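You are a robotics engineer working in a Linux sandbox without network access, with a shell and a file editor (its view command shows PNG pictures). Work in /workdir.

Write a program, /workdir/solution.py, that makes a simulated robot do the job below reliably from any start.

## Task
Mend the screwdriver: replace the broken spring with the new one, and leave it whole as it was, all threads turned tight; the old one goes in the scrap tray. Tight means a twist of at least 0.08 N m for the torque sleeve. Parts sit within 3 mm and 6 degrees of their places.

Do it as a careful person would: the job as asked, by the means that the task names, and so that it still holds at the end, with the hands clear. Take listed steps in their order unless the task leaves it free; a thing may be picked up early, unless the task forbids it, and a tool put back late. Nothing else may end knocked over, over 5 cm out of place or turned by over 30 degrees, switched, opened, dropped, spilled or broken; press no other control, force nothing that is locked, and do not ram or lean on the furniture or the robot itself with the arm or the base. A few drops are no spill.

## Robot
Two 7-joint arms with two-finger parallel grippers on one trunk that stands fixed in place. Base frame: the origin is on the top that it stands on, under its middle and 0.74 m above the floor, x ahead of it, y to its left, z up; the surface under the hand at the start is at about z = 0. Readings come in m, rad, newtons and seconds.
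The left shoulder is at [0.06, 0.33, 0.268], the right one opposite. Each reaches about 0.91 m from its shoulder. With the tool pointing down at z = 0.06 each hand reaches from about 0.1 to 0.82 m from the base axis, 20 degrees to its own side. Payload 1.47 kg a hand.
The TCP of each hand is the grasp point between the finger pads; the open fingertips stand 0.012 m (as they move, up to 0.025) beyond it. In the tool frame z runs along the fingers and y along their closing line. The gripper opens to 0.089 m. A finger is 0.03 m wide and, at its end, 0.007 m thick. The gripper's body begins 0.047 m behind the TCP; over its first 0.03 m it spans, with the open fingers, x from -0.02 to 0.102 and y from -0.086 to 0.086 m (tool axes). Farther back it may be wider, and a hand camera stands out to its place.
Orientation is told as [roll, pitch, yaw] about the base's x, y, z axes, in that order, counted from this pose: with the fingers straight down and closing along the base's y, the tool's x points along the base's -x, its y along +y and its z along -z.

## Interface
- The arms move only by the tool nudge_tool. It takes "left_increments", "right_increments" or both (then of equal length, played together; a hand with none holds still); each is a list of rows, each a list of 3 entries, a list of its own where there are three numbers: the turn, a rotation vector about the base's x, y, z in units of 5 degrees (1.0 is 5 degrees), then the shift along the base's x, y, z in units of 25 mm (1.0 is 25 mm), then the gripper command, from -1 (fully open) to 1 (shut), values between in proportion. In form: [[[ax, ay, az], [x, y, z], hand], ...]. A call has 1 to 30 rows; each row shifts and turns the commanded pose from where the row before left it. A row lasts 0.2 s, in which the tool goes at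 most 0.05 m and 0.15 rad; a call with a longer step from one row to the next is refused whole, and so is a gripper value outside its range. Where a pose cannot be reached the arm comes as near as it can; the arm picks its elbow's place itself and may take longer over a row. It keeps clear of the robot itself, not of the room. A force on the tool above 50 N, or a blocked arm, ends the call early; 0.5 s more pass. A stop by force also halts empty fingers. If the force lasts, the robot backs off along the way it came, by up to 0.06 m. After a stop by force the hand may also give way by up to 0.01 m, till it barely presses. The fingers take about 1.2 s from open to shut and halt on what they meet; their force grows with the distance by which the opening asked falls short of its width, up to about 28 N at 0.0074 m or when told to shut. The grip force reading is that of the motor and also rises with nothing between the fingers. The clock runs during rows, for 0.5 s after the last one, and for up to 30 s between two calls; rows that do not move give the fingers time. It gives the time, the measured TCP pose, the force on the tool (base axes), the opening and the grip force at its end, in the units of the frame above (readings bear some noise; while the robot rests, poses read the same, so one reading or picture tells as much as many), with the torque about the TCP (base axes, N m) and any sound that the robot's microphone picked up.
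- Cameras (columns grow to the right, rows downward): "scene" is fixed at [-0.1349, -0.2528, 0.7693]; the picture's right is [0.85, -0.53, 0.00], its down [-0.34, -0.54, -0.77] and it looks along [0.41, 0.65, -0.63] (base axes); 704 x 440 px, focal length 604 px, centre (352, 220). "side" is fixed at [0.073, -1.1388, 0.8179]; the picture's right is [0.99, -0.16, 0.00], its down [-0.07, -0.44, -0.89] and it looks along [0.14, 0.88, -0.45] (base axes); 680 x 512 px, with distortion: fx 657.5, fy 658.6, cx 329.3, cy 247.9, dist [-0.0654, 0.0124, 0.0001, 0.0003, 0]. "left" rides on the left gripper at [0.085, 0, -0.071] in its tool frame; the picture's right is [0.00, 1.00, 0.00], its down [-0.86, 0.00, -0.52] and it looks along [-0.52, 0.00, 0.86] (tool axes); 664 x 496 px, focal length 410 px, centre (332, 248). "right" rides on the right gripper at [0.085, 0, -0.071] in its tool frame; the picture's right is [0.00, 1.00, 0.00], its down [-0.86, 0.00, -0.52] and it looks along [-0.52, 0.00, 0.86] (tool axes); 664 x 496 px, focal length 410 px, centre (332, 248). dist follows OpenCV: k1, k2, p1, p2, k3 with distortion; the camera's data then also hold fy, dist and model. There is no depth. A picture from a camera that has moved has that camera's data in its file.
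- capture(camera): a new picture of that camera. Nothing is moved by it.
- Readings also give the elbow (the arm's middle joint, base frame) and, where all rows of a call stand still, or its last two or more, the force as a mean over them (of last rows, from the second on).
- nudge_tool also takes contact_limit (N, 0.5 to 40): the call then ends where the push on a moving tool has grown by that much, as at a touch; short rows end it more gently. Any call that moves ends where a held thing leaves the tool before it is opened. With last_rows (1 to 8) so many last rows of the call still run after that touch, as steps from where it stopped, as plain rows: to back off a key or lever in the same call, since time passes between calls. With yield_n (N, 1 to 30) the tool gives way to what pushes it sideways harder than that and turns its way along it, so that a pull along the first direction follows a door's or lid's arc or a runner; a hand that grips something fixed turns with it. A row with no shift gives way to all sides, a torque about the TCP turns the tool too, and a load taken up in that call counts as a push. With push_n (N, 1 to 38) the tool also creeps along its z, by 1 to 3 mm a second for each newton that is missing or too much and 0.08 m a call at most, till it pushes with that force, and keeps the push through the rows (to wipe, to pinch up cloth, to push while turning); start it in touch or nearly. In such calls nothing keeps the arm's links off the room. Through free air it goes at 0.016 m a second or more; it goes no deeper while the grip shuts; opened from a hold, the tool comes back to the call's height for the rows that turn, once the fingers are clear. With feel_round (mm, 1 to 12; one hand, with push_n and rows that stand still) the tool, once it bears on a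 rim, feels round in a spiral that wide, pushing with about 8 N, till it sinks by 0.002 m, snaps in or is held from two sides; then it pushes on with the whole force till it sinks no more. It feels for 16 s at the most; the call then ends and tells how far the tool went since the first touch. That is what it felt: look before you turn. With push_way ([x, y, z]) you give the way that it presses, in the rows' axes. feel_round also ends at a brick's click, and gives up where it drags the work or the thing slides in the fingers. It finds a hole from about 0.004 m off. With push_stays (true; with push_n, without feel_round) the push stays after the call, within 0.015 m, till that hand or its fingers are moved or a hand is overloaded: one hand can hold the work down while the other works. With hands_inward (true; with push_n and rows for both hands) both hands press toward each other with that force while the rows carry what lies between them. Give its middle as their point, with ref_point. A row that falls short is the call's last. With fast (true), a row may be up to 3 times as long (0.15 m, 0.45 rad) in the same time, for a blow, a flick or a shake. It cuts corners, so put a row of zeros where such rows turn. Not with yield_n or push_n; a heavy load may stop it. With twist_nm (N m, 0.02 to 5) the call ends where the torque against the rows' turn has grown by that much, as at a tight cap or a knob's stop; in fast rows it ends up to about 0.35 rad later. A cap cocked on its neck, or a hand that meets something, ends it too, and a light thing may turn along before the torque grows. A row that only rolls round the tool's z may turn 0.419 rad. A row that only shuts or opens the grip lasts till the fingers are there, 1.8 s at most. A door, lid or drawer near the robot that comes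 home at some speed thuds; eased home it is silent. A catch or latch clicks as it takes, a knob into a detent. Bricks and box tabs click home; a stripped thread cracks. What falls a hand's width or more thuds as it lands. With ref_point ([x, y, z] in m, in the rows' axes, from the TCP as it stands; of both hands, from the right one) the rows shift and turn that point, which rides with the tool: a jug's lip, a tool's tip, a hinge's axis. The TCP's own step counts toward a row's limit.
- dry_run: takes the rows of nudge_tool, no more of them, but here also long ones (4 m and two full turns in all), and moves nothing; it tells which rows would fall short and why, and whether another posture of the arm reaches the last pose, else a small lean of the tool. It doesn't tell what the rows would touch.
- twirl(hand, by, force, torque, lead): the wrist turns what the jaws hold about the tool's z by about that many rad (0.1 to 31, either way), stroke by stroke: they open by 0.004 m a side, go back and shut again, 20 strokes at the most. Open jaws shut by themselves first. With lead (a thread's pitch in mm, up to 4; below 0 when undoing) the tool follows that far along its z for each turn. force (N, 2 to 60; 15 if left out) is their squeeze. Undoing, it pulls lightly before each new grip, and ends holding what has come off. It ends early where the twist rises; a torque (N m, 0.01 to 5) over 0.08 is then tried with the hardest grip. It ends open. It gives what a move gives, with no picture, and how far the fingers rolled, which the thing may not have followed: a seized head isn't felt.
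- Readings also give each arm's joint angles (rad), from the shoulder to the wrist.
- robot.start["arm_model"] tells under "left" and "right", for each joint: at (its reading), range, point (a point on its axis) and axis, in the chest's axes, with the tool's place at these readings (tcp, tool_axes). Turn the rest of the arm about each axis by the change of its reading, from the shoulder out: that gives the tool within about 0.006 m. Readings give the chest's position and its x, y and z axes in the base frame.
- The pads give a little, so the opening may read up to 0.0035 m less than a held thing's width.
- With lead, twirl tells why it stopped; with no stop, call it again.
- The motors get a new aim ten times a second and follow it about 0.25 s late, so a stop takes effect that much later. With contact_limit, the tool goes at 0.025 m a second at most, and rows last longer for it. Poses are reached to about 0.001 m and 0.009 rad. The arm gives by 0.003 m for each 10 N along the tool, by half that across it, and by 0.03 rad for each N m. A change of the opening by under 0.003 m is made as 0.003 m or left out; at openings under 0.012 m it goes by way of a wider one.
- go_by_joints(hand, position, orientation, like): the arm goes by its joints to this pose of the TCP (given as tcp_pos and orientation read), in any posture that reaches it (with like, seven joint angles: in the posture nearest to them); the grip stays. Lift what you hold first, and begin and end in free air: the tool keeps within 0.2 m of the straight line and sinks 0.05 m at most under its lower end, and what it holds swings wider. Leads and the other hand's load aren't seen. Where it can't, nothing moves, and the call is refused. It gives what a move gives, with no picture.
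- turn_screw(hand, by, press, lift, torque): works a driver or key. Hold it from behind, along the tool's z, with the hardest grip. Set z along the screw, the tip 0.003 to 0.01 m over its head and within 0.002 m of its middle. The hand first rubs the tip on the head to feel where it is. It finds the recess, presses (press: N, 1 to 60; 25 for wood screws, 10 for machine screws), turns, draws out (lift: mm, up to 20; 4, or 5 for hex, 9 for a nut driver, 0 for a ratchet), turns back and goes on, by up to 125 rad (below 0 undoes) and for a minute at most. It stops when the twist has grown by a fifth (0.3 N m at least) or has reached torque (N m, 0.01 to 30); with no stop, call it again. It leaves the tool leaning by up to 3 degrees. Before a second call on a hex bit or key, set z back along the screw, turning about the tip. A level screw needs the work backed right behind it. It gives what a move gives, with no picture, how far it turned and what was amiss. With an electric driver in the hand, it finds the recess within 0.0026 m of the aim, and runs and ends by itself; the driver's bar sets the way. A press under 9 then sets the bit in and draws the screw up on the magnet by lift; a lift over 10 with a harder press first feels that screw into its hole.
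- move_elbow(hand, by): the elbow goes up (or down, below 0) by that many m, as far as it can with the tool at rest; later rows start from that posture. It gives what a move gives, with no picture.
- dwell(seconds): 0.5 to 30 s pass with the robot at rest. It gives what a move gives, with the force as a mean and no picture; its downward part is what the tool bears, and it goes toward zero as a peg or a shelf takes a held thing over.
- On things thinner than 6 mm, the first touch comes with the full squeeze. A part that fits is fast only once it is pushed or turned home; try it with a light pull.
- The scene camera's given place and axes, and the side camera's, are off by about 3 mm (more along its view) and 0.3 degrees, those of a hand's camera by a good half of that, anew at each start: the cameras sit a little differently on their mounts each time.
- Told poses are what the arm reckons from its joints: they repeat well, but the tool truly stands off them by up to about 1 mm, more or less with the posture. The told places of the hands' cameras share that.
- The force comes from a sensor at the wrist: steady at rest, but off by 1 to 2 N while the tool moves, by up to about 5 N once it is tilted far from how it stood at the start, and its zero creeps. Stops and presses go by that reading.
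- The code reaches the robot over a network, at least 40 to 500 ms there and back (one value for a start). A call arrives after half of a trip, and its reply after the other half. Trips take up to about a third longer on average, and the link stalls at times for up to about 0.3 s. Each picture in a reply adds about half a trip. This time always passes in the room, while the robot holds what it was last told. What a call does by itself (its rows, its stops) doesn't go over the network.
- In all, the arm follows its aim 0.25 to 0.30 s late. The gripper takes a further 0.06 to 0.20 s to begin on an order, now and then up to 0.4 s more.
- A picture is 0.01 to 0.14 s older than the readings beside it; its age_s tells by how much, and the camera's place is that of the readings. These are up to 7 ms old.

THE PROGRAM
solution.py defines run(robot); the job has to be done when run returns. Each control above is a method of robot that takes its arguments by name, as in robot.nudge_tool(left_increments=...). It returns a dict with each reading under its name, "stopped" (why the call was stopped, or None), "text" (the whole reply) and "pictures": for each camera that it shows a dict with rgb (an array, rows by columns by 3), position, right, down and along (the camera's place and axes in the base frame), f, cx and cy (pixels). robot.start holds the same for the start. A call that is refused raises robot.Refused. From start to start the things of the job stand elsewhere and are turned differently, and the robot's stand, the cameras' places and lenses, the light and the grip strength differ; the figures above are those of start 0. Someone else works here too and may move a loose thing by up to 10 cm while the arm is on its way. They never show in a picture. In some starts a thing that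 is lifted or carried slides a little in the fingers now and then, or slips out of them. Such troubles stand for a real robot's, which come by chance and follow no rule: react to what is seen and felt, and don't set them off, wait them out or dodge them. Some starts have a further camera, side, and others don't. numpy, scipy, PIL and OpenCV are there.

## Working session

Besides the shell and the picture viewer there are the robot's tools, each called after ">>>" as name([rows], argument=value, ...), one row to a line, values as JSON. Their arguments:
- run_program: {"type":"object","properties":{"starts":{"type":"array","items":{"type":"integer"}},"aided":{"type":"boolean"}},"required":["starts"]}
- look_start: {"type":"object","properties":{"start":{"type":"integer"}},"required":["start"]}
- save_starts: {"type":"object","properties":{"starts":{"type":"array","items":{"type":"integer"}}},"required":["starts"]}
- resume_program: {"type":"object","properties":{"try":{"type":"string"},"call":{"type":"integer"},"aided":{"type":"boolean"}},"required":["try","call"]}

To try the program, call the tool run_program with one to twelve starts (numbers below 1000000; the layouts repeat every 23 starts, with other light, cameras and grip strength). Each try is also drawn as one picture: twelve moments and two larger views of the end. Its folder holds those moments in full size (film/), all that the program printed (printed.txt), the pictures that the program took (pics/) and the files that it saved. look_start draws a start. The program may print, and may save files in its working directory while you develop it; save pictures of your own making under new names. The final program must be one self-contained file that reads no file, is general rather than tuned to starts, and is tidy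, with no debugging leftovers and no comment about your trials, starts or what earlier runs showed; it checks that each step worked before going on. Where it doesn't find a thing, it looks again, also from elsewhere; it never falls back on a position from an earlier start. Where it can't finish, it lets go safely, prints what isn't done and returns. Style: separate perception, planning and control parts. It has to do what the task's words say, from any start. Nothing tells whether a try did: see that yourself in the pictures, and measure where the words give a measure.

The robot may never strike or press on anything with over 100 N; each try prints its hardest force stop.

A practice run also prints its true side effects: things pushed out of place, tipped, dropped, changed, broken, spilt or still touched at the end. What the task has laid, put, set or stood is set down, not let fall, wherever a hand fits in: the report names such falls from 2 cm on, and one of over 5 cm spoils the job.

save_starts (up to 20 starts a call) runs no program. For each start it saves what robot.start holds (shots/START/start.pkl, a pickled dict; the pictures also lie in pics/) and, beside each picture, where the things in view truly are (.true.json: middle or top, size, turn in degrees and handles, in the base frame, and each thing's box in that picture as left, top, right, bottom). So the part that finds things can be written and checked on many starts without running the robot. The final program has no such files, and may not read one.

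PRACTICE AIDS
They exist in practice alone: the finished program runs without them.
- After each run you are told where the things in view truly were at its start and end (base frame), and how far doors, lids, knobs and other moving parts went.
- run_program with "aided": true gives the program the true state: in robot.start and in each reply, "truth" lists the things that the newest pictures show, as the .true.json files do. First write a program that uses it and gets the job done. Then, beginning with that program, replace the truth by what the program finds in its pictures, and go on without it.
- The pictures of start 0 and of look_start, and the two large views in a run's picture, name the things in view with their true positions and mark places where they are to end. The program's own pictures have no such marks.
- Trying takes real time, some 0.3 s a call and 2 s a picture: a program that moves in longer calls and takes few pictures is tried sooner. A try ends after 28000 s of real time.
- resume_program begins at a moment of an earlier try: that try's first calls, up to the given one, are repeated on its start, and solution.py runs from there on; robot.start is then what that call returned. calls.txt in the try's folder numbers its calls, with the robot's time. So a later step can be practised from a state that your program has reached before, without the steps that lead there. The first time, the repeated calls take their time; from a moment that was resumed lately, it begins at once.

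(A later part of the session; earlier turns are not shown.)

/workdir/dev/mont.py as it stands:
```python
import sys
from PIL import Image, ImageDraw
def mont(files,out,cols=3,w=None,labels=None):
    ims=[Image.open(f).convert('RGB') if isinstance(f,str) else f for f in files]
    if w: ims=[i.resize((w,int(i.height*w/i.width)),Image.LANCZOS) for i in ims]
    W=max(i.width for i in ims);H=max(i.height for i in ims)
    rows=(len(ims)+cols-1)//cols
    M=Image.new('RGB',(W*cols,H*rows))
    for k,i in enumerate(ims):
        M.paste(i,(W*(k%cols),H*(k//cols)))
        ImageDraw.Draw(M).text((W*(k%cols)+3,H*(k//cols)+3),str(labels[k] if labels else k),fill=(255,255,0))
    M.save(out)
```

View /workdir/tmp/a.png

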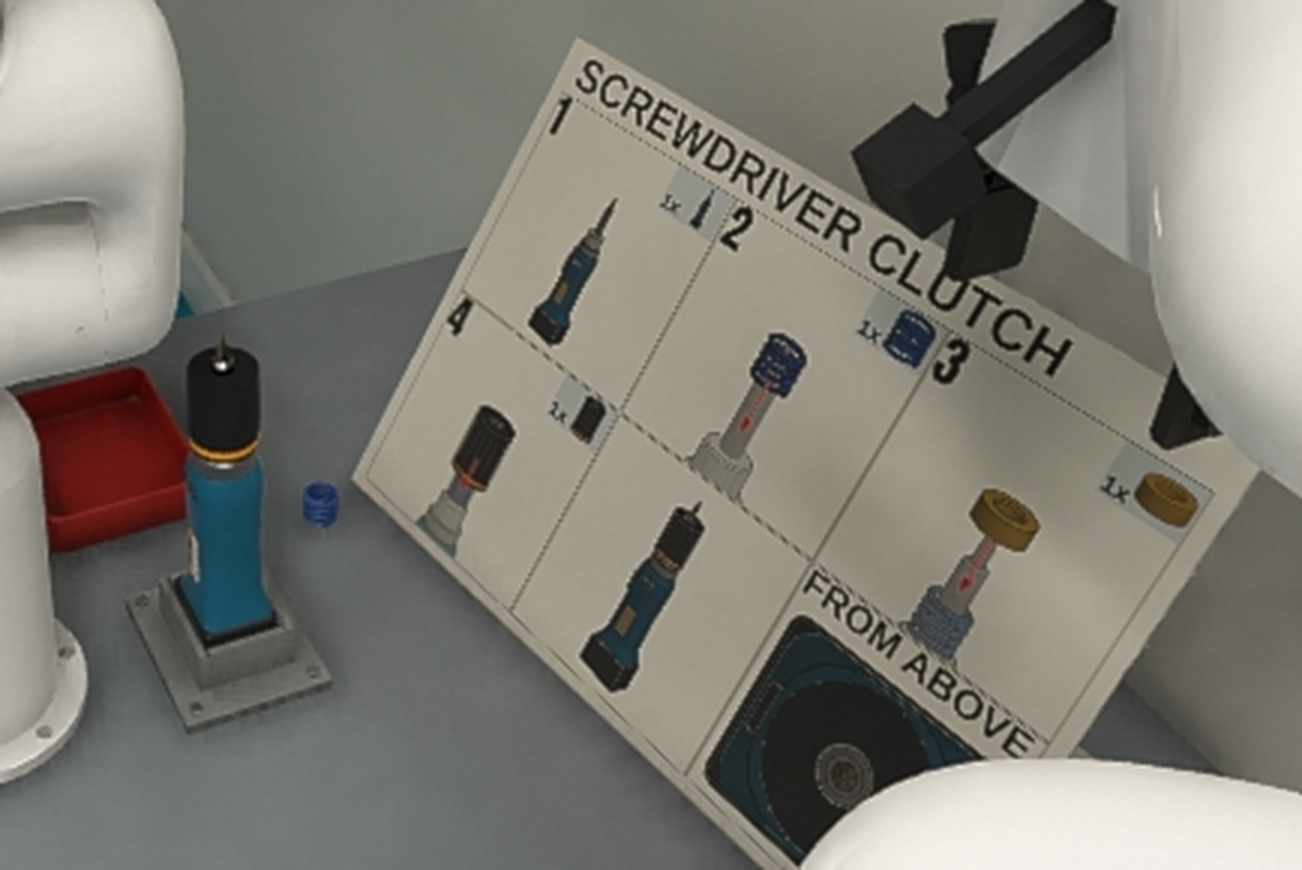

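View /workdir/tmp/b.png

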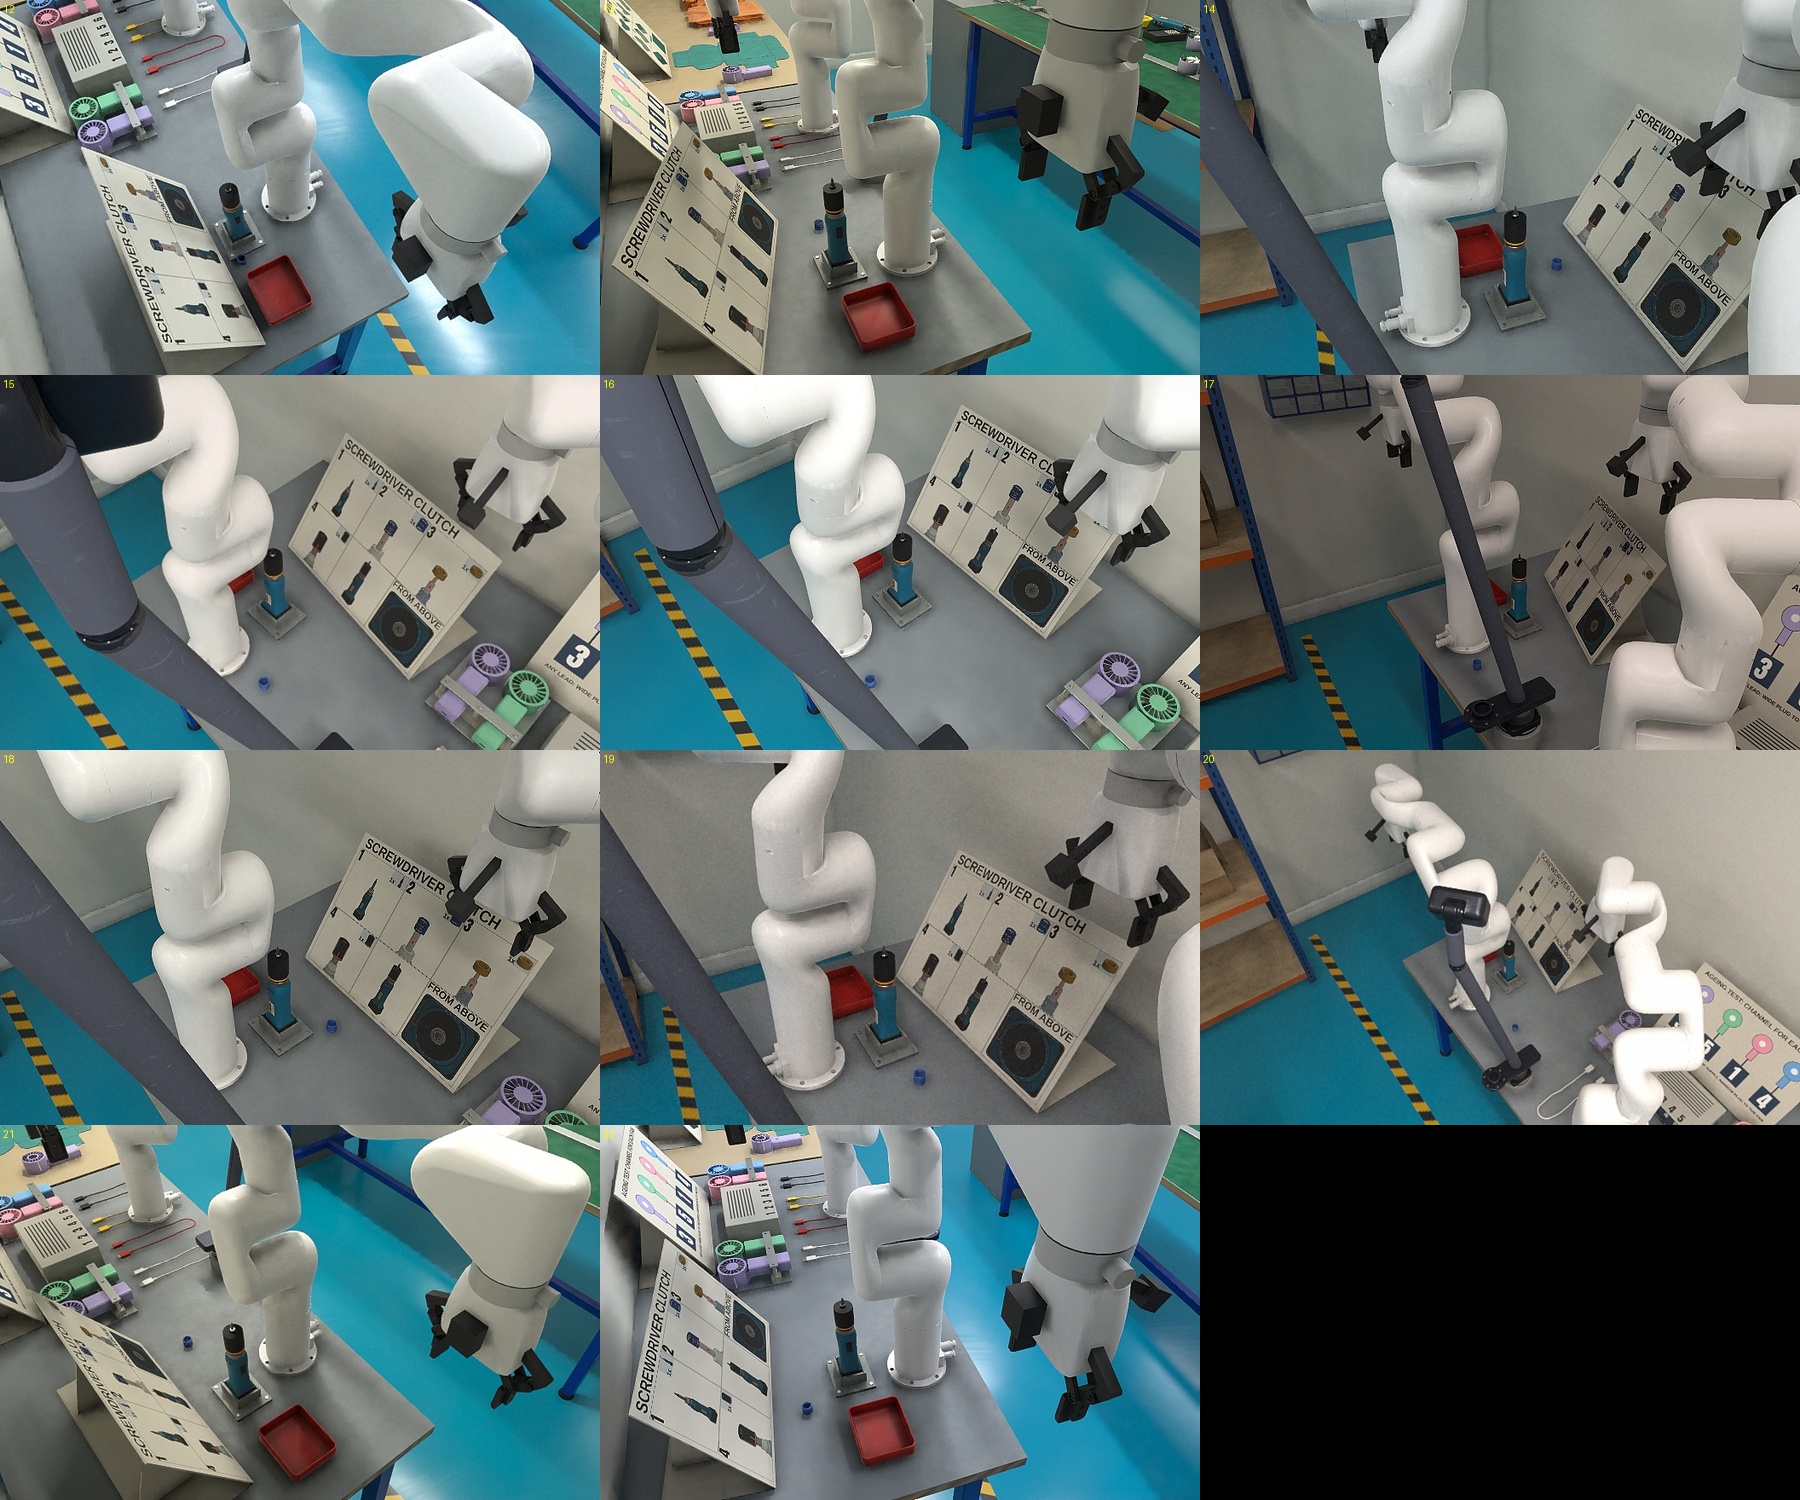

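```bash
cd /workdir; cat > dev/lib0.py <<'E'
import numpy as np, pickle, time
from scipy.spatial.transform import Rotation as Rot
R0=np.diag([-1.,1.,-1.])
def R_of(rpy): return Rot.from_euler('xyz',rpy).as_matrix()@R0
def rpy_of(R): return Rot.from_matrix(R@R0).as_euler('xyz')
def rot(ax,a): return Rot.from_rotvec(np.asarray(ax,float)*a).as_matrix()
class Arm:
    def __init__(s,start,hand):
        m=start['arm_model'][hand]; c=np.array(start['chest position'])
        s.at=np.array(m['at']); s.rng=np.array(m['range']); s.pt=np.array(m['point'])+c
        s.ax=np.array(m['axis']); s.ax/=np.linalg.norm(s.ax,axis=1)[:,None]
        s.tcp=np.array(m['tcp'])+c; s.R=np.array(m['tool_axes']).T
    def fk(s,q):
        R=np.eye(3);t=np.zeros(3);P=[];A=[]
        for i in range(7):
            P.append(R@s.pt[i]+t);A.append(R@s.ax[i])
            Ri=rot(s.ax[i],q[i]-s.at[i]); t=t+R@(s.pt[i]-Ri@s.pt[i]); R=R@Ri
        return R@s.tcp+t,R@s.R,np.array(P),np.array(A)
    def ik(s,p,R,q):
        q=np.array(q,float)
        for _ in range(100):
            p1,R1,P,A=s.fk(q)
            e=np.r_[p-p1,0.2*Rot.from_matrix(R@R1.T).as_rotvec()]
            if np.linalg.norm(e)<1e-4: return q
            J=np.vstack([np.cross(A,p1-P).T,0.2*A.T])
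            dq=J.T@np.linalg.solve(J@J.T+1e-4*np.eye(6),e)
            dq*=min(1,0.3/np.abs(dq).max())
            q=np.clip(q+dq,s.rng[:,0],s.rng[:,1])
        return None
class Ctl:
    def __init__(s,robot):
        s.r=robot; s.last=robot.start; s.grip={'left':-1.,'right':-1.}
    def pose(s,h): return np.array(s.last[h+'_tcp_pos']),R_of(s.last[h+'_orientation'])
    def rows(s,h,p,R=None,step=0.03,astep=0.14,g=None):
        p0,Ra=s.pose(h); R=Ra if R is None else R
        d=np.array(p)-p0; w=Rot.from_matrix(R@Ra.T).as_rotvec()
        n=int(max(1,np.ceil(np.linalg.norm(d)/step),np.ceil(np.linalg.norm(w)/astep)))
        g=s.grip[h] if g is None else g
        return [[list(np.degrees(w)/5/n),list(d/0.025/n),g]]*n
    def show(s,h,tag=''):
        l=s.last
        print(tag,'t',l['time'],h,l[h+'_tcp_pos'],l[h+'_orientation'],'F',l[h+'_force'],'M',l[h+'_moment'],'gap',l[h+'_finger_gap'],l[h+'_gripper_force'],'q',l[h+'_joint angles'],'STOP' if l['stopped'] else '',l['stopped'] or '', {k:v for k,v in l.items() if not k.startswith(('left_','right_','chest')) and k not in('time','text','pictures','stopped','truth','arm_model')})
    def nudge(s,h,rows,**kw):
        for i in range(0,len(rows),30):
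            s.last=s.r.nudge_tool(**{h+'_increments':rows[i:i+30]},**kw)
            if s.last['stopped']: break
        s.grip[h]=rows[-1][2]
        return s.last
    def move(s,h,p,R=None,step=0.03,g=None,tag='move',astep=0.14,**kw):
        s.nudge(h,s.rows(h,p,R,step,astep,g=g),**kw); s.show(h,tag); return s.last
    def hand(s,h,g,n=1):
        s.nudge(h,[[[0,0,0],[0,0,0],g]]*n); s.show(h,'hand')
    def dry(s,h,p,R):
        r=s.r.dry_run(**{h+'_increments':s.rows(h,p,R,10,10)}); print('DRY',h,np.round(p,3),np.round(rpy_of(R),2),r['text'][:600])
    def joints(s,h,p,R,like=None):
        kw={} if like is None else {'like':[float(x) for x in like]}
        try:
            s.last=s.r.go_by_joints(hand=h,position=[float(x) for x in p],orientation=[float(x) for x in rpy_of(R)],**kw); s.show(h,'joints'); return True
        except s.r.Refused as e: print('REFUSED',e); return False
def G(w): return 1-2*w/0.089
E
cat > dev/t1.py <<'E'
from lib0 import *
np.set_printoptions(precision=3,suppress=True)
st=pickle.load(open('../shots/0/start.pkl','rb'))
L=Arm(st,'left');Rr=Arm(st,'right')
for a in (L,Rr):
    p,R,P,A=a.fk(np.zeros(7)); print(p,R,np.c_[P,A],sep='\n')
for y in (0.31,0.36):
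  for z in (0.17,0.2,0.25,0.3):
    print(y,z,L.ik(np.array([0.2,y,z]),R_of([0,0,np.pi/2]),[0,-1,0,0.3,0,1.3,1.5]),Rr.ik(np.array([0.2,y,z]),R_of([0,0,np.pi/2]),[1.3,0.5,0,2,0,1.3,0]))
E
cd dev; python3 t1.py
```

```text
[-0.041  0.33   1.15 ]
[[-1.  0. -0.]
 [-0. -1. -0.]
 [-0. -0.  1.]]
[[ 0.06   0.33   0.268  0.     0.    -1.   ]
 [ 0.06   0.33   0.268 -0.     1.     0.   ]
 [ 0.06   0.33   0.561 -0.     0.    -1.   ]
 [ 0.112  0.33   0.561  0.     1.     0.   ]
 [ 0.035  0.33   0.904  0.     0.    -1.   ]
 [ 0.035  0.33   0.904 -0.     1.     0.   ]
 [-0.041  0.33   1.001  0.     0.    -1.   ]]
[-0.041 -0.33   1.15 ]
[[-1.  0.  0.]
 [-0. -1.  0.]
 [ 0.  0.  1.]]
[[ 0.06  -0.33   0.268  0.     0.     1.   ]
 [ 0.06  -0.33   0.268  0.     1.     0.   ]
 [ 0.06  -0.33   0.561 -0.    -0.     1.   ]
 [ 0.112 -0.33   0.561  0.     1.    -0.   ]
 [ 0.035 -0.33   0.904  0.     0.     1.   ]
 [ 0.035 -0.33   0.904 -0.     1.    -0.   ]
 [-0.041 -0.33   1.001  0.     0.     1.   ]]
0.31 0.17 None [ 1.654  0.759 -0.482  1.19   0.341  1.27   2.757]
0.31 0.2 None [ 1.634  0.743 -0.47   1.123  0.32   1.344  2.773]
0.31 0.25 None [ 1.59   0.745 -0.447  0.963  0.299  1.488  2.796]
0.31 0.3 None [ 1.51   0.824 -0.416  0.664  0.303  1.692  2.827]
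0.36 0.17 None [ 1.511  1.085 -0.463  0.588  0.407  1.519  2.831]
0.36 0.2 None None
0.36 0.25 None None
0.36 0.3 None None
```

```bash
cd /workdir; cat > dev/t1.py <<'E'
from lib0 import *
np.set_printoptions(precision=3,suppress=True)
st=pickle.load(open('../shots/0/start.pkl','rb'))
L=Arm(st,'left');Rr=Arm(st,'right')
for y in (0.31,0.36):
  for z in (0.15,0.17,0.2,0.25,0.3):
    print(y,z,L.ik(np.array([0.2,y,z]),R_of([0,0,np.pi/2]),[0,-1,0,3,0,1.3,1.5]),L.ik(np.array([0.2,y,z]),R_of([0,0,-np.pi/2]),[0,-1,0,3,0,1.3,-1.5]))
E
cd dev; python3 t1.py
cat > exp1.py <<'E'
def run(robot):
    import os,sys
    print(os.getcwd(), os.path.exists('/workdir/dev/lib0.py'), sys.version)
    c=Ctl(robot)
    for yaw in (0,np.pi/2,np.pi-0.01,-np.pi/2):
        c.dry('left',[0.2,0.31,0.30],R_of([0,0,yaw]))
    c.dry('right',[0.2,0.31,0.30],R_of([0,0,0]))
    c.dry('right',[0.2,0.36,0.30],R_of([0,0,0]))
    c.move('right',[0.3,-0.1,0.42])
    print(c.last['text'])
    print(list(c.last['pictures']))
    c.joints('left',[0.22,0.31,0.36],R_of([0,0,np.pi]),[0,-1.2,0,2.8,0,1,3])
    print(c.last['text'])
    c.joints('left',[0.2,0.31,0.30],R_of([0,0,np.pi/2]))
    robot.capture(camera='left');robot.capture(camera='scene');robot.capture(camera='side')
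    for yaw in np.arange(0,6.2,np.pi/6):
        c.dry('left',[0.2,0.31,0.18],R_of([0,0,yaw]))
E
cat lib0.py exp1.py > ../solution.py
```

```text
0.31 0.15 [ 0.742 -1.599 -0.548  3.084 -0.549  1.648 -0.859] [-0.599 -1.684  0.635  3.068  0.642  1.743  1.016]
0.31 0.17 [ 0.807 -1.587 -0.511  3.023 -0.515  1.691 -0.822] [-0.678 -1.673  0.589  3.006  0.601  1.785  0.97 ]
0.31 0.2 [ 0.888 -1.556 -0.461  2.93  -0.469  1.745 -0.777] [-0.777 -1.642  0.527  2.913  0.547  1.838  0.912]
0.31 0.25 [ 0.99  -1.483 -0.394  2.772 -0.406  1.825 -0.725] [-0.901 -1.564  0.445  2.755  0.474  1.912  0.843]
0.31 0.3 [ 1.062 -1.396 -0.344  2.607 -0.358  1.899 -0.691] [-0.99  -1.471  0.385  2.591  0.419  1.98   0.796]
0.36 0.15 [ 0.564 -1.693 -0.659  3.06  -0.667  1.757 -1.058] [-0.778 -1.569  0.525  3.086  0.526  1.617  0.82 ]
0.36 0.17 [ 0.645 -1.684 -0.611  2.999 -0.625  1.801 -1.01 ] [-0.84  -1.558  0.491  3.025  0.494  1.661  0.786]
0.36 0.2 [ 0.747 -1.655 -0.546  2.906 -0.569  1.855 -0.95 ] [-0.916 -1.529  0.445  2.932  0.45   1.718  0.745]
0.36 0.25 [ 0.876 -1.579 -0.46   2.748 -0.493  1.929 -0.877] [-1.012 -1.459  0.381  2.774  0.39   1.8    0.697]
0.36 0.3 [ 0.97  -1.486 -0.397  2.585 -0.437  1.997 -0.827] [-1.079 -1.374  0.334  2.609  0.344  1.877  0.667]
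```

>>> run_program(starts=[0], aided=true)

```text
start 0: the program ran to its end; ended at 11 s after 24 calls; force stops 0; side effects: none; picture: runs/003_start0/film.png
truly, at the start (base frame, m): new spring middle [0.177, 0.221, 0.01], turned 125.0 degrees; torque sleeve middle [0.2, 0.31, 0.174], turned -90.0 degrees; scrap tray top [0.18, 0.47, 0.004], turned -90.0 degrees; clutch leaflet middle [0.445, 0.242, 0.133], turned -74.0 degrees; purple and green fan jig middle [0.349, -0.113, 0.031], turned -90.0 degrees; wide white plug middle [0.202, -0.109, 0.005], turned -90.0 degrees; cordless screwdriver middle [0.2, 0.31, 0.114], turned -90.0 degrees; narrow white plug middle [0.201, -0.156, 0.005], turned -90.0 degrees
truly, at the end (base frame, m): new spring middle [0.177, 0.221, 0.01], turned 125.0 degrees; torque sleeve middle [0.2, 0.31, 0.174], turned -90.0 degrees; scrap tray top [0.18, 0.47, 0.004], turned -90.0 degrees; cordless screwdriver middle [0.2, 0.31, 0.114], turned -90.0 degrees; clutch leaflet middle [0.445, 0.242, 0.133], turned -74.0 degrees; scrap tray middle [0.18, 0.47, 0.015], turned -90.0 degrees; purple and green fan jig middle [0.349, -0.113, 0.031], turned -90.0 degrees; wide white plug middle [0.202, -0.109, 0.005], turned -90.0 degrees; narrow white plug middle [0.201, -0.156, 0.005], turned -90.0 degrees; wide red plug middle [0.202, -0.243, 0.005], turned -90.0 degrees; ageing supply middle [0.33, -0.335, 0.038], turned -90.0 degrees
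.0, 0.0, 0.0]
right_moment: [-0.01, 0.0, 0.0]
right_finger_gap: 0.0889
right_gripper_force: 0.2
right_joint angles: [0.805, -0.438, -0.028, 1.909, -0.012, 1.67, -2.363]
right_elbow: [0.008, -0.386, 0.5561]
chest position: [-0.0001, -0.0001, 0.268]
chest axes: [[1.0, -0.0001, 0.0], [0.0001, 1.0, 0.0], [0.0, 0.0, 1.0]]
joints t 9.3 left [0.1994, 0.3103, 0.3] [0.0, -0.002, 1.567] F [0.4, 0.1, 0.1] M [-0.02, 0.07, 0.01] gap 0.0889 0.0 q [0.977, -1.37, -0.319, 2.613, -0.33, 1.873, -0.763]   {}
DRY left [0.2  0.31 0.18] [0. 0. 0.] left hand would fall short: row 1 (row 1: the arm would meet the robot's body; short by 0.029 m and 0.367 rad; no clear posture reaches the last pose from here; it does with the tool turned by [-0.367, 0.367, 0.0] rad about the base axes)
DRY left [0.2  0.31 0.18] [0.   0.   0.52] every row is in reach
DRY left [0.2  0.31 0.18] [0.   0.   1.05] left hand would fall short: row 1 (row 1: the arm would meet the robot's body; short by 0.05 m and 0.209 rad; no clear posture reaches the last pose from here; it does with the tool turned by [-0.244, -0.07, 0.0] rad about the base axes)
DRY left [0.2  0.31 0.18] [0.   0.   1.57] left hand would fall short: row 1 (row 1: the arm would meet the robot's body; short by 0.05 m and 0.0 rad; no clear posture reaches the last pose from here; it does with the tool turned by [-0.192, 0.192, 0.0] rad about the base axes)
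DRY left [0.2  0.31 0.18] [0.   0.   2.09] every row is in reach
DRY left [0.2  0.31 0.18] [0.   0.   2.62] every row is in reach
DRY left [0.2  0.31 0.18] [0.   0.   3.14] every row is in reach
DRY left [0.2  0.31 0.18] [ 0.    0.   -2.62] every row is in reach
DRY left [0.2  0.31 0.18] [ 0.    0.   -2.09] every row is in reach
DRY left [0.2  0.31 0.18] [ 0.    0.   -1.57] left hand would fall short: row 1 (row 1: the arm would meet the robot's body; short by 0.063 m and 1.658 rad; no clear posture reaches the last pose from here; it does with the tool turned by [0.0, 0.262, 0.0] rad about the base axes)
DRY left [0.2  0.31 0.18] [ 0.    0.   -1.05] left hand would fall short: row 1 (row 1: the arm would meet the robot's body; short by 0.056 m and 1.204 rad; another posture of the arm reaches the last pose)
DRY left [0.2  0.31 0.18] [ 0.    0.   -0.52] left hand would fall short: row 1 (row 1: the arm would meet the robot's body; short by 0.046 m and 0.785 rad; no clear posture reaches the last pose from here; it does with the tool turned by [-0.454, 0.262, 0.0] rad about the base axes)
```

```bash
cd /workdir; ls -R runs/003_start0; cat runs/003_start0/calls.txt | cut -c1-200 | head -14; head -32 runs/003_start0/printed.txt | cut -c1-330
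```

```text
runs/003_start0:
calls.txt
film
film.png
pics
printed.txt
solution.py

runs/003_start0/film:
00_0s.png
01_0s.png
02_6s.png
03_6s.png
04_6s.png
05_6s.png
06_10s.png
07_10s.png
08_10s.png
09_10s.png
10_11s.png
11_11s.png

runs/003_start0/pics:
000_left.json
000_left.png
000_right.json
000_right.png
000_scene.json
000_scene.png
000_side.json
000_side.png
011_left.json
011_left.png
012_scene.json
012_scene.png
013_side.json
013_side.png
1 0.1 s dry_run
2 0.2 s dry_run
3 0.3 s dry_run
4 0.4 s dry_run
5 0.6 s dry_run
6 0.7 s dry_run
7 2.3 s nudge_tool
8 6.4 s go_by_joints
9 9.3 s go_by_joints
10 9.4 s capture
11 9.6 s capture
12 9.7 s capture
13 9.9 s dry_run
14 10.0 s dry_run
/workdir/runs/003_start0 True 3.13.15 (main, Aug  5 2026, 12:25:43) [GCC 15.3.0]
DRY left [0.2  0.31 0.3 ] [0. 0. 0.] every row is in reach
DRY left [0.2  0.31 0.3 ] [0.   0.   1.57] left hand would fall short: row 1 (row 1: the arm would meet the robot's body; short by 0.081 m and 0.279 rad; another posture of the arm reaches the last pose)
DRY left [0.2  0.31 0.3 ] [0.   0.   3.13] left hand would fall short: row 1 (row 1: the arm would meet the robot's body; short by 0.159 m and 1.117 rad; another posture of the arm reaches the last pose)
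DRY left [0.2  0.31 0.3 ] [ 0.    0.   -1.57] every row is in reach
DRY right [0.2  0.31 0.3 ] [0. 0. 0.] right hand would fall short: row 1 (row 1: the arm would meet the other arm; short by 0.101 m and 0.0 rad; no clear posture reaches the last pose from here)
DRY right [0.2  0.36 0.3 ] [0. 0. 0.] right hand would fall short: row 1 (row 1: the arm would meet the other arm; short by 0.142 m and 0.0 rad; no clear posture reaches the last pose from here)
move t 2.3 right [0.2994, -0.1004, 0.4193] [0.002, -0.002, 0.0] F [0.1, 0.0, 0.0] M [0.0, 0.01, 0.0] gap 0.0889 0.1 q [0.805, -0.443, -0.028, 1.915, -0.012, 1.667, -2.363]   {"right joints allow a turn about the tool's z of": [6.283, -0.873]}
time: 2.3
left_tcp_pos: [0.0683, 0.7302, 0.3705]
left_orientation: [0.0, 0.0, 0.002]
left_force: [0.1, 0.0, 0.0]
left_moment: [0.0, 0.01, 0.0]
left_finger_gap: 0.0889
left_gripper_force: 0.0
left_joint angles: [-1.489, -0.255, -0.051, 1.897, -0.012, 1.499, 1.606]
left_elbow: [0.0551, 0.307, 0.565]
right_tcp_pos: [0.2994, -0.1004, 0.4193]
right_orientation: [0.002, -0.002, 0.0]
right_force: [0.1, 0.0, 0.0]
right_moment: [0.0, 0.01, 0.0]
right_finger_gap: 0.0889
right_gripper_force: 0.1
right_joint angles: [0.805, -0.443, -0.028, 1.915, -0.012, 1.667, -2.363]
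right_elbow: [0.0071, -0.3871, 0.5551]
right joints allow a turn about the tool's z of: [6.283, -0.873]
chest position: [-0.0001, -0.0001, 0.268]
chest axes: [[1.0, 0.0, 0.0], [0.0, 1.0, 0.0], [0.0, 0.0, 1.0]]
[]
joints t 6.4 left [0.2198, 0.3101, 0.3601] [0.002, -0.002, 3.142] F [-0.1, 0.0, 0.2] M [0.0, -0.01, 0.0] gap 0.0889 0.0 q [1.388, -1.328, -0.386, 2.36, -0.422, 2.053, 1.084]   {}
time: 6.4
left_tcp_pos: [0.2198, 0.3101, 0.3601]
```

View /workdir/runs/003_start0/film.png

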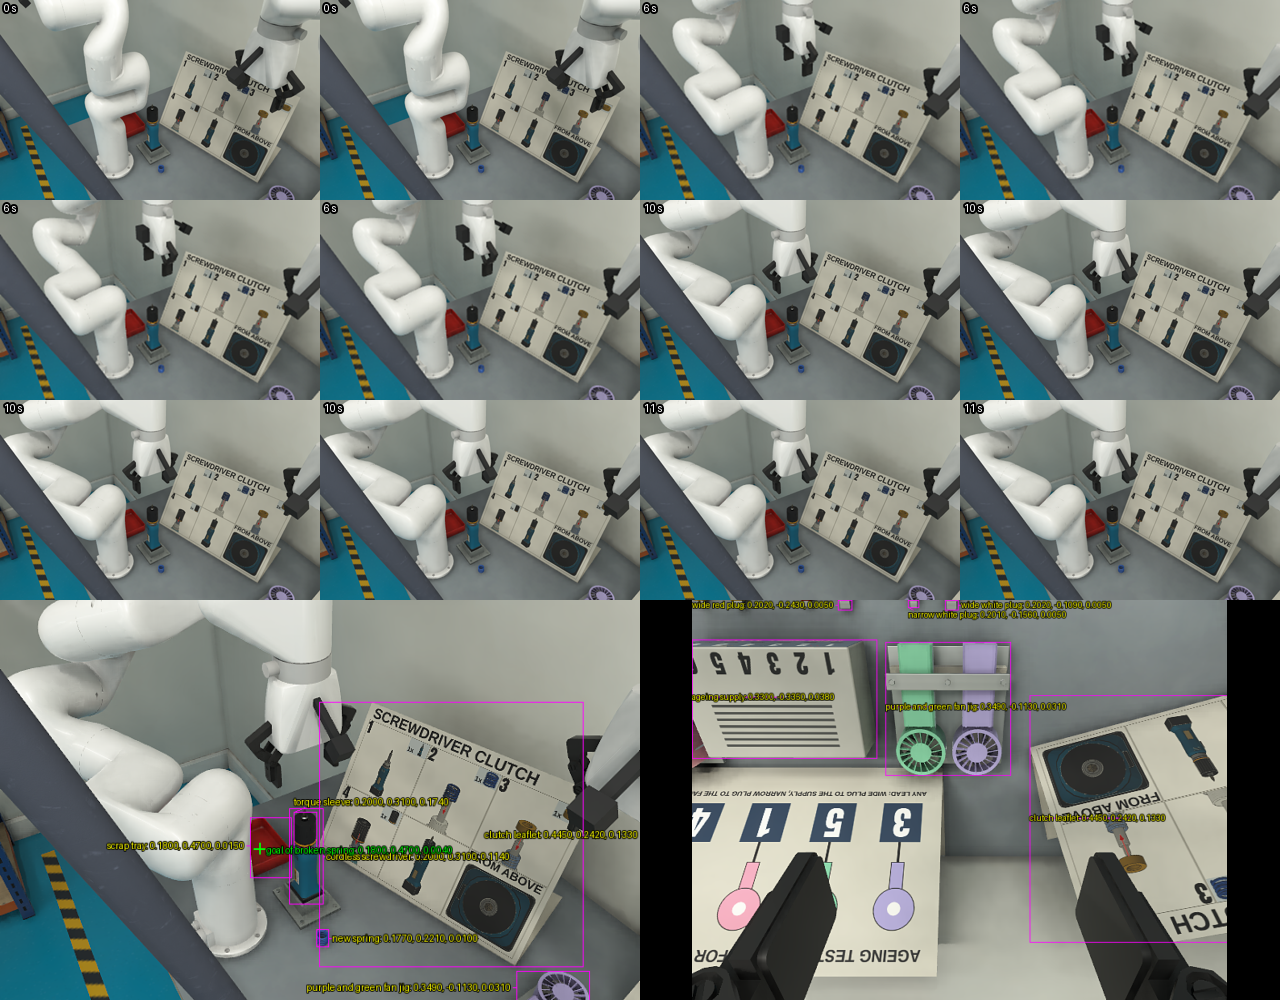

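```bash
cd /workdir/dev; cat >> lib0.py <<'E'
CAM=np.array([0.085,0,-0.071])
def look_pose(cam,target,flip=False):
    a=np.array(target,float)-cam; a/=np.linalg.norm(a)
    r=np.cross([0,0,1.],a); r/=np.linalg.norm(r)
    if flip: r=-r
    d=np.cross(a,r)
    Ct=np.array([[0,1,0],[-0.855,0,-0.5186],[-0.5186,0,0.855]]).T
    R=np.c_[r,d,a]@Ct.T
    R=Rot.from_matrix(R).as_matrix()
    return np.array(cam)-R@CAM,R
def truth(r,names=('spring','sleeve','nut','screwdriver','ring','collar')):
    for t in r.get('truth',[]) if not isinstance(r.get('truth'),dict) else r['truth']['things']:
        if any(n in t['name'] for n in names): print('   T',t)
E
cat > exp1.py <<'E'
def run(robot):
    c=Ctl(robot)
    c.move('right',[0.25,-0.05,0.42])
    c.joints('left',[0.2,0.31,0.30],R_of([0,0,np.pi]),[0,-1.2,0,2.8,0,1,3])
    p,R=look_pose(np.array([0.2,0.09,0.2]),[0.2,0.31,0.18])
    c.joints('right',p+[0,-0.05,0.05],R); c.move('right',p)
    truth(robot.capture(camera='left'));robot.capture(camera='right')
    c.move('left',[0.2,0.31,0.24],g=G(0.055));robot.capture(camera='left')
    c.move('left',[0.2,0.31,0.182],contact_limit=8)
    robot.capture(camera='left');robot.capture(camera='right')
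    c.last=robot.twirl(hand='left',by=-3,force=30,lead=-2); c.show('left','twirl'); print(c.last['text'])
    truth(robot.capture(camera='left'));robot.capture(camera='right')
E
cat lib0.py exp1.py > ../solution.py
```

```text
(no output)
```

>>> run_program(starts=[0], aided=true)

```text
start 0: the program ran to its end; ended at 38 s after 14 calls; force stops 0; side effects: none; picture: runs/004_start0/film.png
truly, at the start (base frame, m): new spring middle [0.177, 0.221, 0.01], turned 125.0 degrees; torque sleeve middle [0.2, 0.31, 0.174], turned -90.0 degrees; scrap tray top [0.18, 0.47, 0.004], turned -90.0 degrees; clutch leaflet middle [0.445, 0.242, 0.133], turned -74.0 degrees; purple and green fan jig middle [0.349, -0.113, 0.031], turned -90.0 degrees; wide white plug middle [0.202, -0.109, 0.005], turned -90.0 degrees; cordless screwdriver middle [0.2, 0.31, 0.114], turned -90.0 degrees; narrow white plug middle [0.201, -0.156, 0.005], turned -90.0 degrees
truly, at the end (base frame, m): new spring middle [0.177, 0.221, 0.01], turned 125.0 degrees; torque sleeve middle [0.2, 0.31, 0.175], turned 82.0 degrees; scrap tray top [0.18, 0.47, 0.004], turned -90.0 degrees; cordless screwdriver middle [0.2, 0.31, 0.114], turned -90.0 degrees; scrap tray middle [0.18, 0.47, 0.015], turned -90.0 degrees; clutch leaflet middle [0.445, 0.242, 0.133], turned -74.0 degrees; wide white plug middle [0.202, -0.109, 0.005], turned -90.0 degrees; purple and green fan jig middle [0.349, -0.113, 0.031], turned -90.0 degrees; white charging lead middle [0.079, -0.132, 0.002]; narrow white plug middle [0.201, -0.156, 0.005], turned -90.0 degrees
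1.628, 2.3, -1.899, 0.169, -2.04]   {"right joints allow a turn about the tool's z of": [5.585, -2.443]}
   T {'name': 'new spring', 'centre': [0.177, 0.221, 0.01], 'size': [0.021, 0.02, 0.02], 'yaw': 125.0, 'tilt': 0, 'foot_top_z': [0.0, 0.02]}
   T {'name': 'torque sleeve', 'centre': [0.2, 0.31, 0.174], 'size': [0.036, 0.036, 0.045], 'yaw': -90.0, 'tilt': 0, 'foot_top_z': [0.152, 0.197]}
   T {'name': 'cordless screwdriver', 'centre': [0.2, 0.31, 0.114], 'size': [0.05, 0.042, 0.211], 'yaw': -90.0, 'tilt': 0, 'foot_top_z': [0.008, 0.219]}
move t 10.9 left [0.2, 0.3099, 0.2394] [-0.003, -0.002, -3.14] F [0.2, 0.1, 0.3] M [-0.01, 0.05, 0.02] gap 0.0548 0.1 q [1.358, -1.672, -0.494, 2.768, -0.545, 2.0, 1.169]   {"left joints allow a turn about the tool's z of": [1.396, -1.047]}
move t 14.0 left [0.2, 0.3097, 0.1823] [-0.001, 0.0, -3.14] F [-0.1, 0.4, 0.2] M [-0.05, -0.01, 0.0] gap 0.0548 0.0 q [1.272, -1.82, -0.635, 2.936, -0.679, 1.986, 1.141]   {"left joints allow a turn about the tool's z of": [2.443, -1.047]}
twirl t 37.2 left [0.2001, 0.3103, 0.183] [0.0, 0.0, -2.232] F [0.6, 0.0, 0.3] M [0.01, 0.09, 0.0] gap 0.0539 0.1 q [0.677, -1.506, -0.393, 2.998, -0.393, 1.637, 1.531]   {'fingers rolled': -3.002, 'strokes': 3}
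time: 37.2
left_tcp_pos: [0.2001, 0.3103, 0.183]
left_orientation: [0.0, 0.0, -2.232]
left_force: [0.6, 0.0, 0.3]
left_mean force: [0.65, 0.07, 0.28]
left_moment: [0.01, 0.09, 0.0]
left_finger_gap: 0.0539
left_gripper_force: 0.1
left_joint angles: [0.677, -1.506, -0.393, 2.998, -0.393, 1.637, 1.531]
left_elbow: [-0.1529, 0.5271, 0.335]
right_tcp_pos: [0.1994, 0.1967, 0.2265]
right_orientation: [0.002, -0.933, 1.569]
right_force: [0.0, 0.2, 0.2]
right_mean force: [-0.02, 0.14, 0.15]
right_moment: [-0.05, 0.0, -0.01]
right_finger_gap: 0.0889
right_gripper_force: 0.2
right_joint angles: [2.812, -0.73, -1.627, 2.302, -1.897, 0.169, -2.04]
right_elbow: [0.2639, -0.345, 0.4841]
chest position: [-0.0001, -0.0001, 0.268]
chest axes: [[1.0, 0.0, 0.0], [0.0, 1.0, 0.0], [0.0, 0.0, 1.0]]
fingers rolled: -3.002
strokes: 3
   T {'name': 'new spring', 'centre': [0.177, 0.221, 0.01], 'size': [0.021, 0.02, 0.02], 'yaw': 125.0, 'tilt': 0, 'foot_top_z': [0.0, 0.02]}
   T {'name': 'torque sleeve', 'centre': [0.2, 0.31, 0.175], 'size': [0.036, 0.036, 0.045], 'yaw': 82.0, 'tilt': 0, 'foot_top_z': [0.153, 0.198]}
   T {'name': 'cordless screwdriver', 'centre': [0.2, 0.31, 0.114], 'size': [0.05, 0.042, 0.211], 'yaw': -90.0, 'tilt': 0, 'foot_top_z': [0.008, 0.219]}
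```

```bash
cd /workdir; cat > dev/v.py <<'E'
#!/usr/bin/env python3
"""v.py RUN pattern cols width [crop l t r b]"""
import sys,glob,os,re
sys.path.insert(0,'/workdir/dev')
from mont import mont
from PIL import Image
run=sorted(glob.glob('/workdir/runs/*'),key=lambda f:int(os.path.basename(f).split('_')[0]))[-1] if sys.argv[1]=='L' else glob.glob('/workdir/runs/%03d_*'%int(sys.argv[1]))[0]
fs=[f for f in sorted(glob.glob(run+'/pics/*.png')+glob.glob(run+'/*.png')+glob.glob(run+'/film/*.png')) if re.search(sys.argv[2],f[len(run)+1:])]
ims=[Image.open(f).convert('RGB') for f in fs]
if len(sys.argv)>5: ims=[i.crop(tuple(map(int,sys.argv[5:9]))) for i in ims]
mont(ims,'/workdir/tmp/a.png',int(sys.argv[3]),int(sys.argv[4]),[os.path.basename(f) for f in fs]); print(len(fs))
E
chmod +x dev/v.py; dev/v.py L 'pics/0(0[1-9]|1)' 3 600
```

```text
7
```

View /workdir/tmp/a.png

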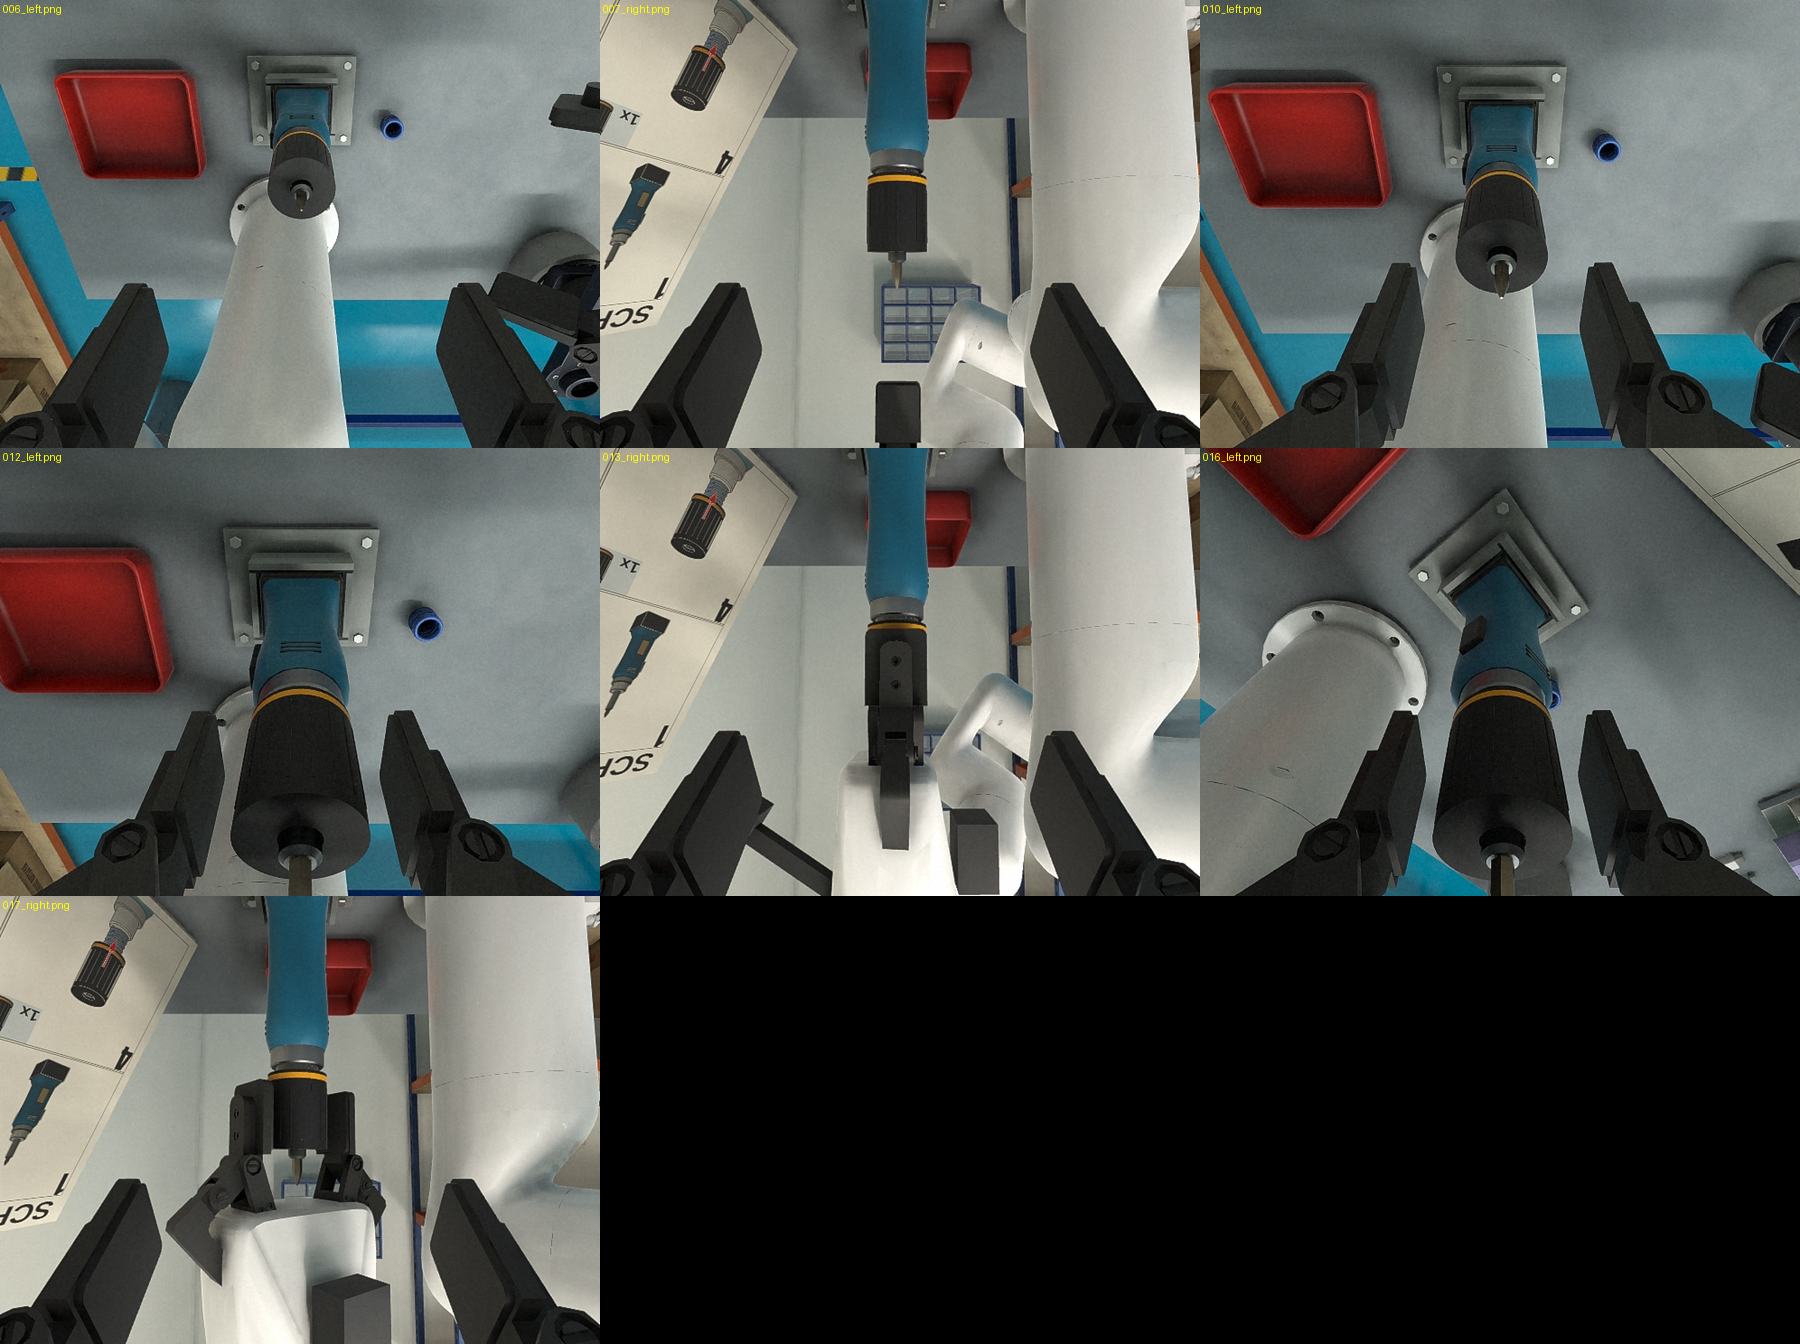

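```bash
cd /workdir/dev; cat > exp1.py <<'E'
def run(robot):
    c=Ctl(robot)
    for i in range(3):
        c.last=robot.twirl(hand='left',by=-25,force=30,lead=-2); c.show('left','twirl')
        truth(robot.capture(camera='right'),('sleeve',))
        if c.last['left_gripper_force']>3: break
    print(c.last['text'][-300:])
    c.grip['left']=G(0.028)
    p,R=c.pose('left')
    c.move('left',p+[0,0,0.09],step=0.005)
    c.move('left',p+[0,0,0.1],R_of([0,0,np.pi]))
    truth(robot.capture(camera='right'));robot.capture(camera='left')
E
cat lib0.py exp1.py > ../solution.py
```

```text
(no output)
```

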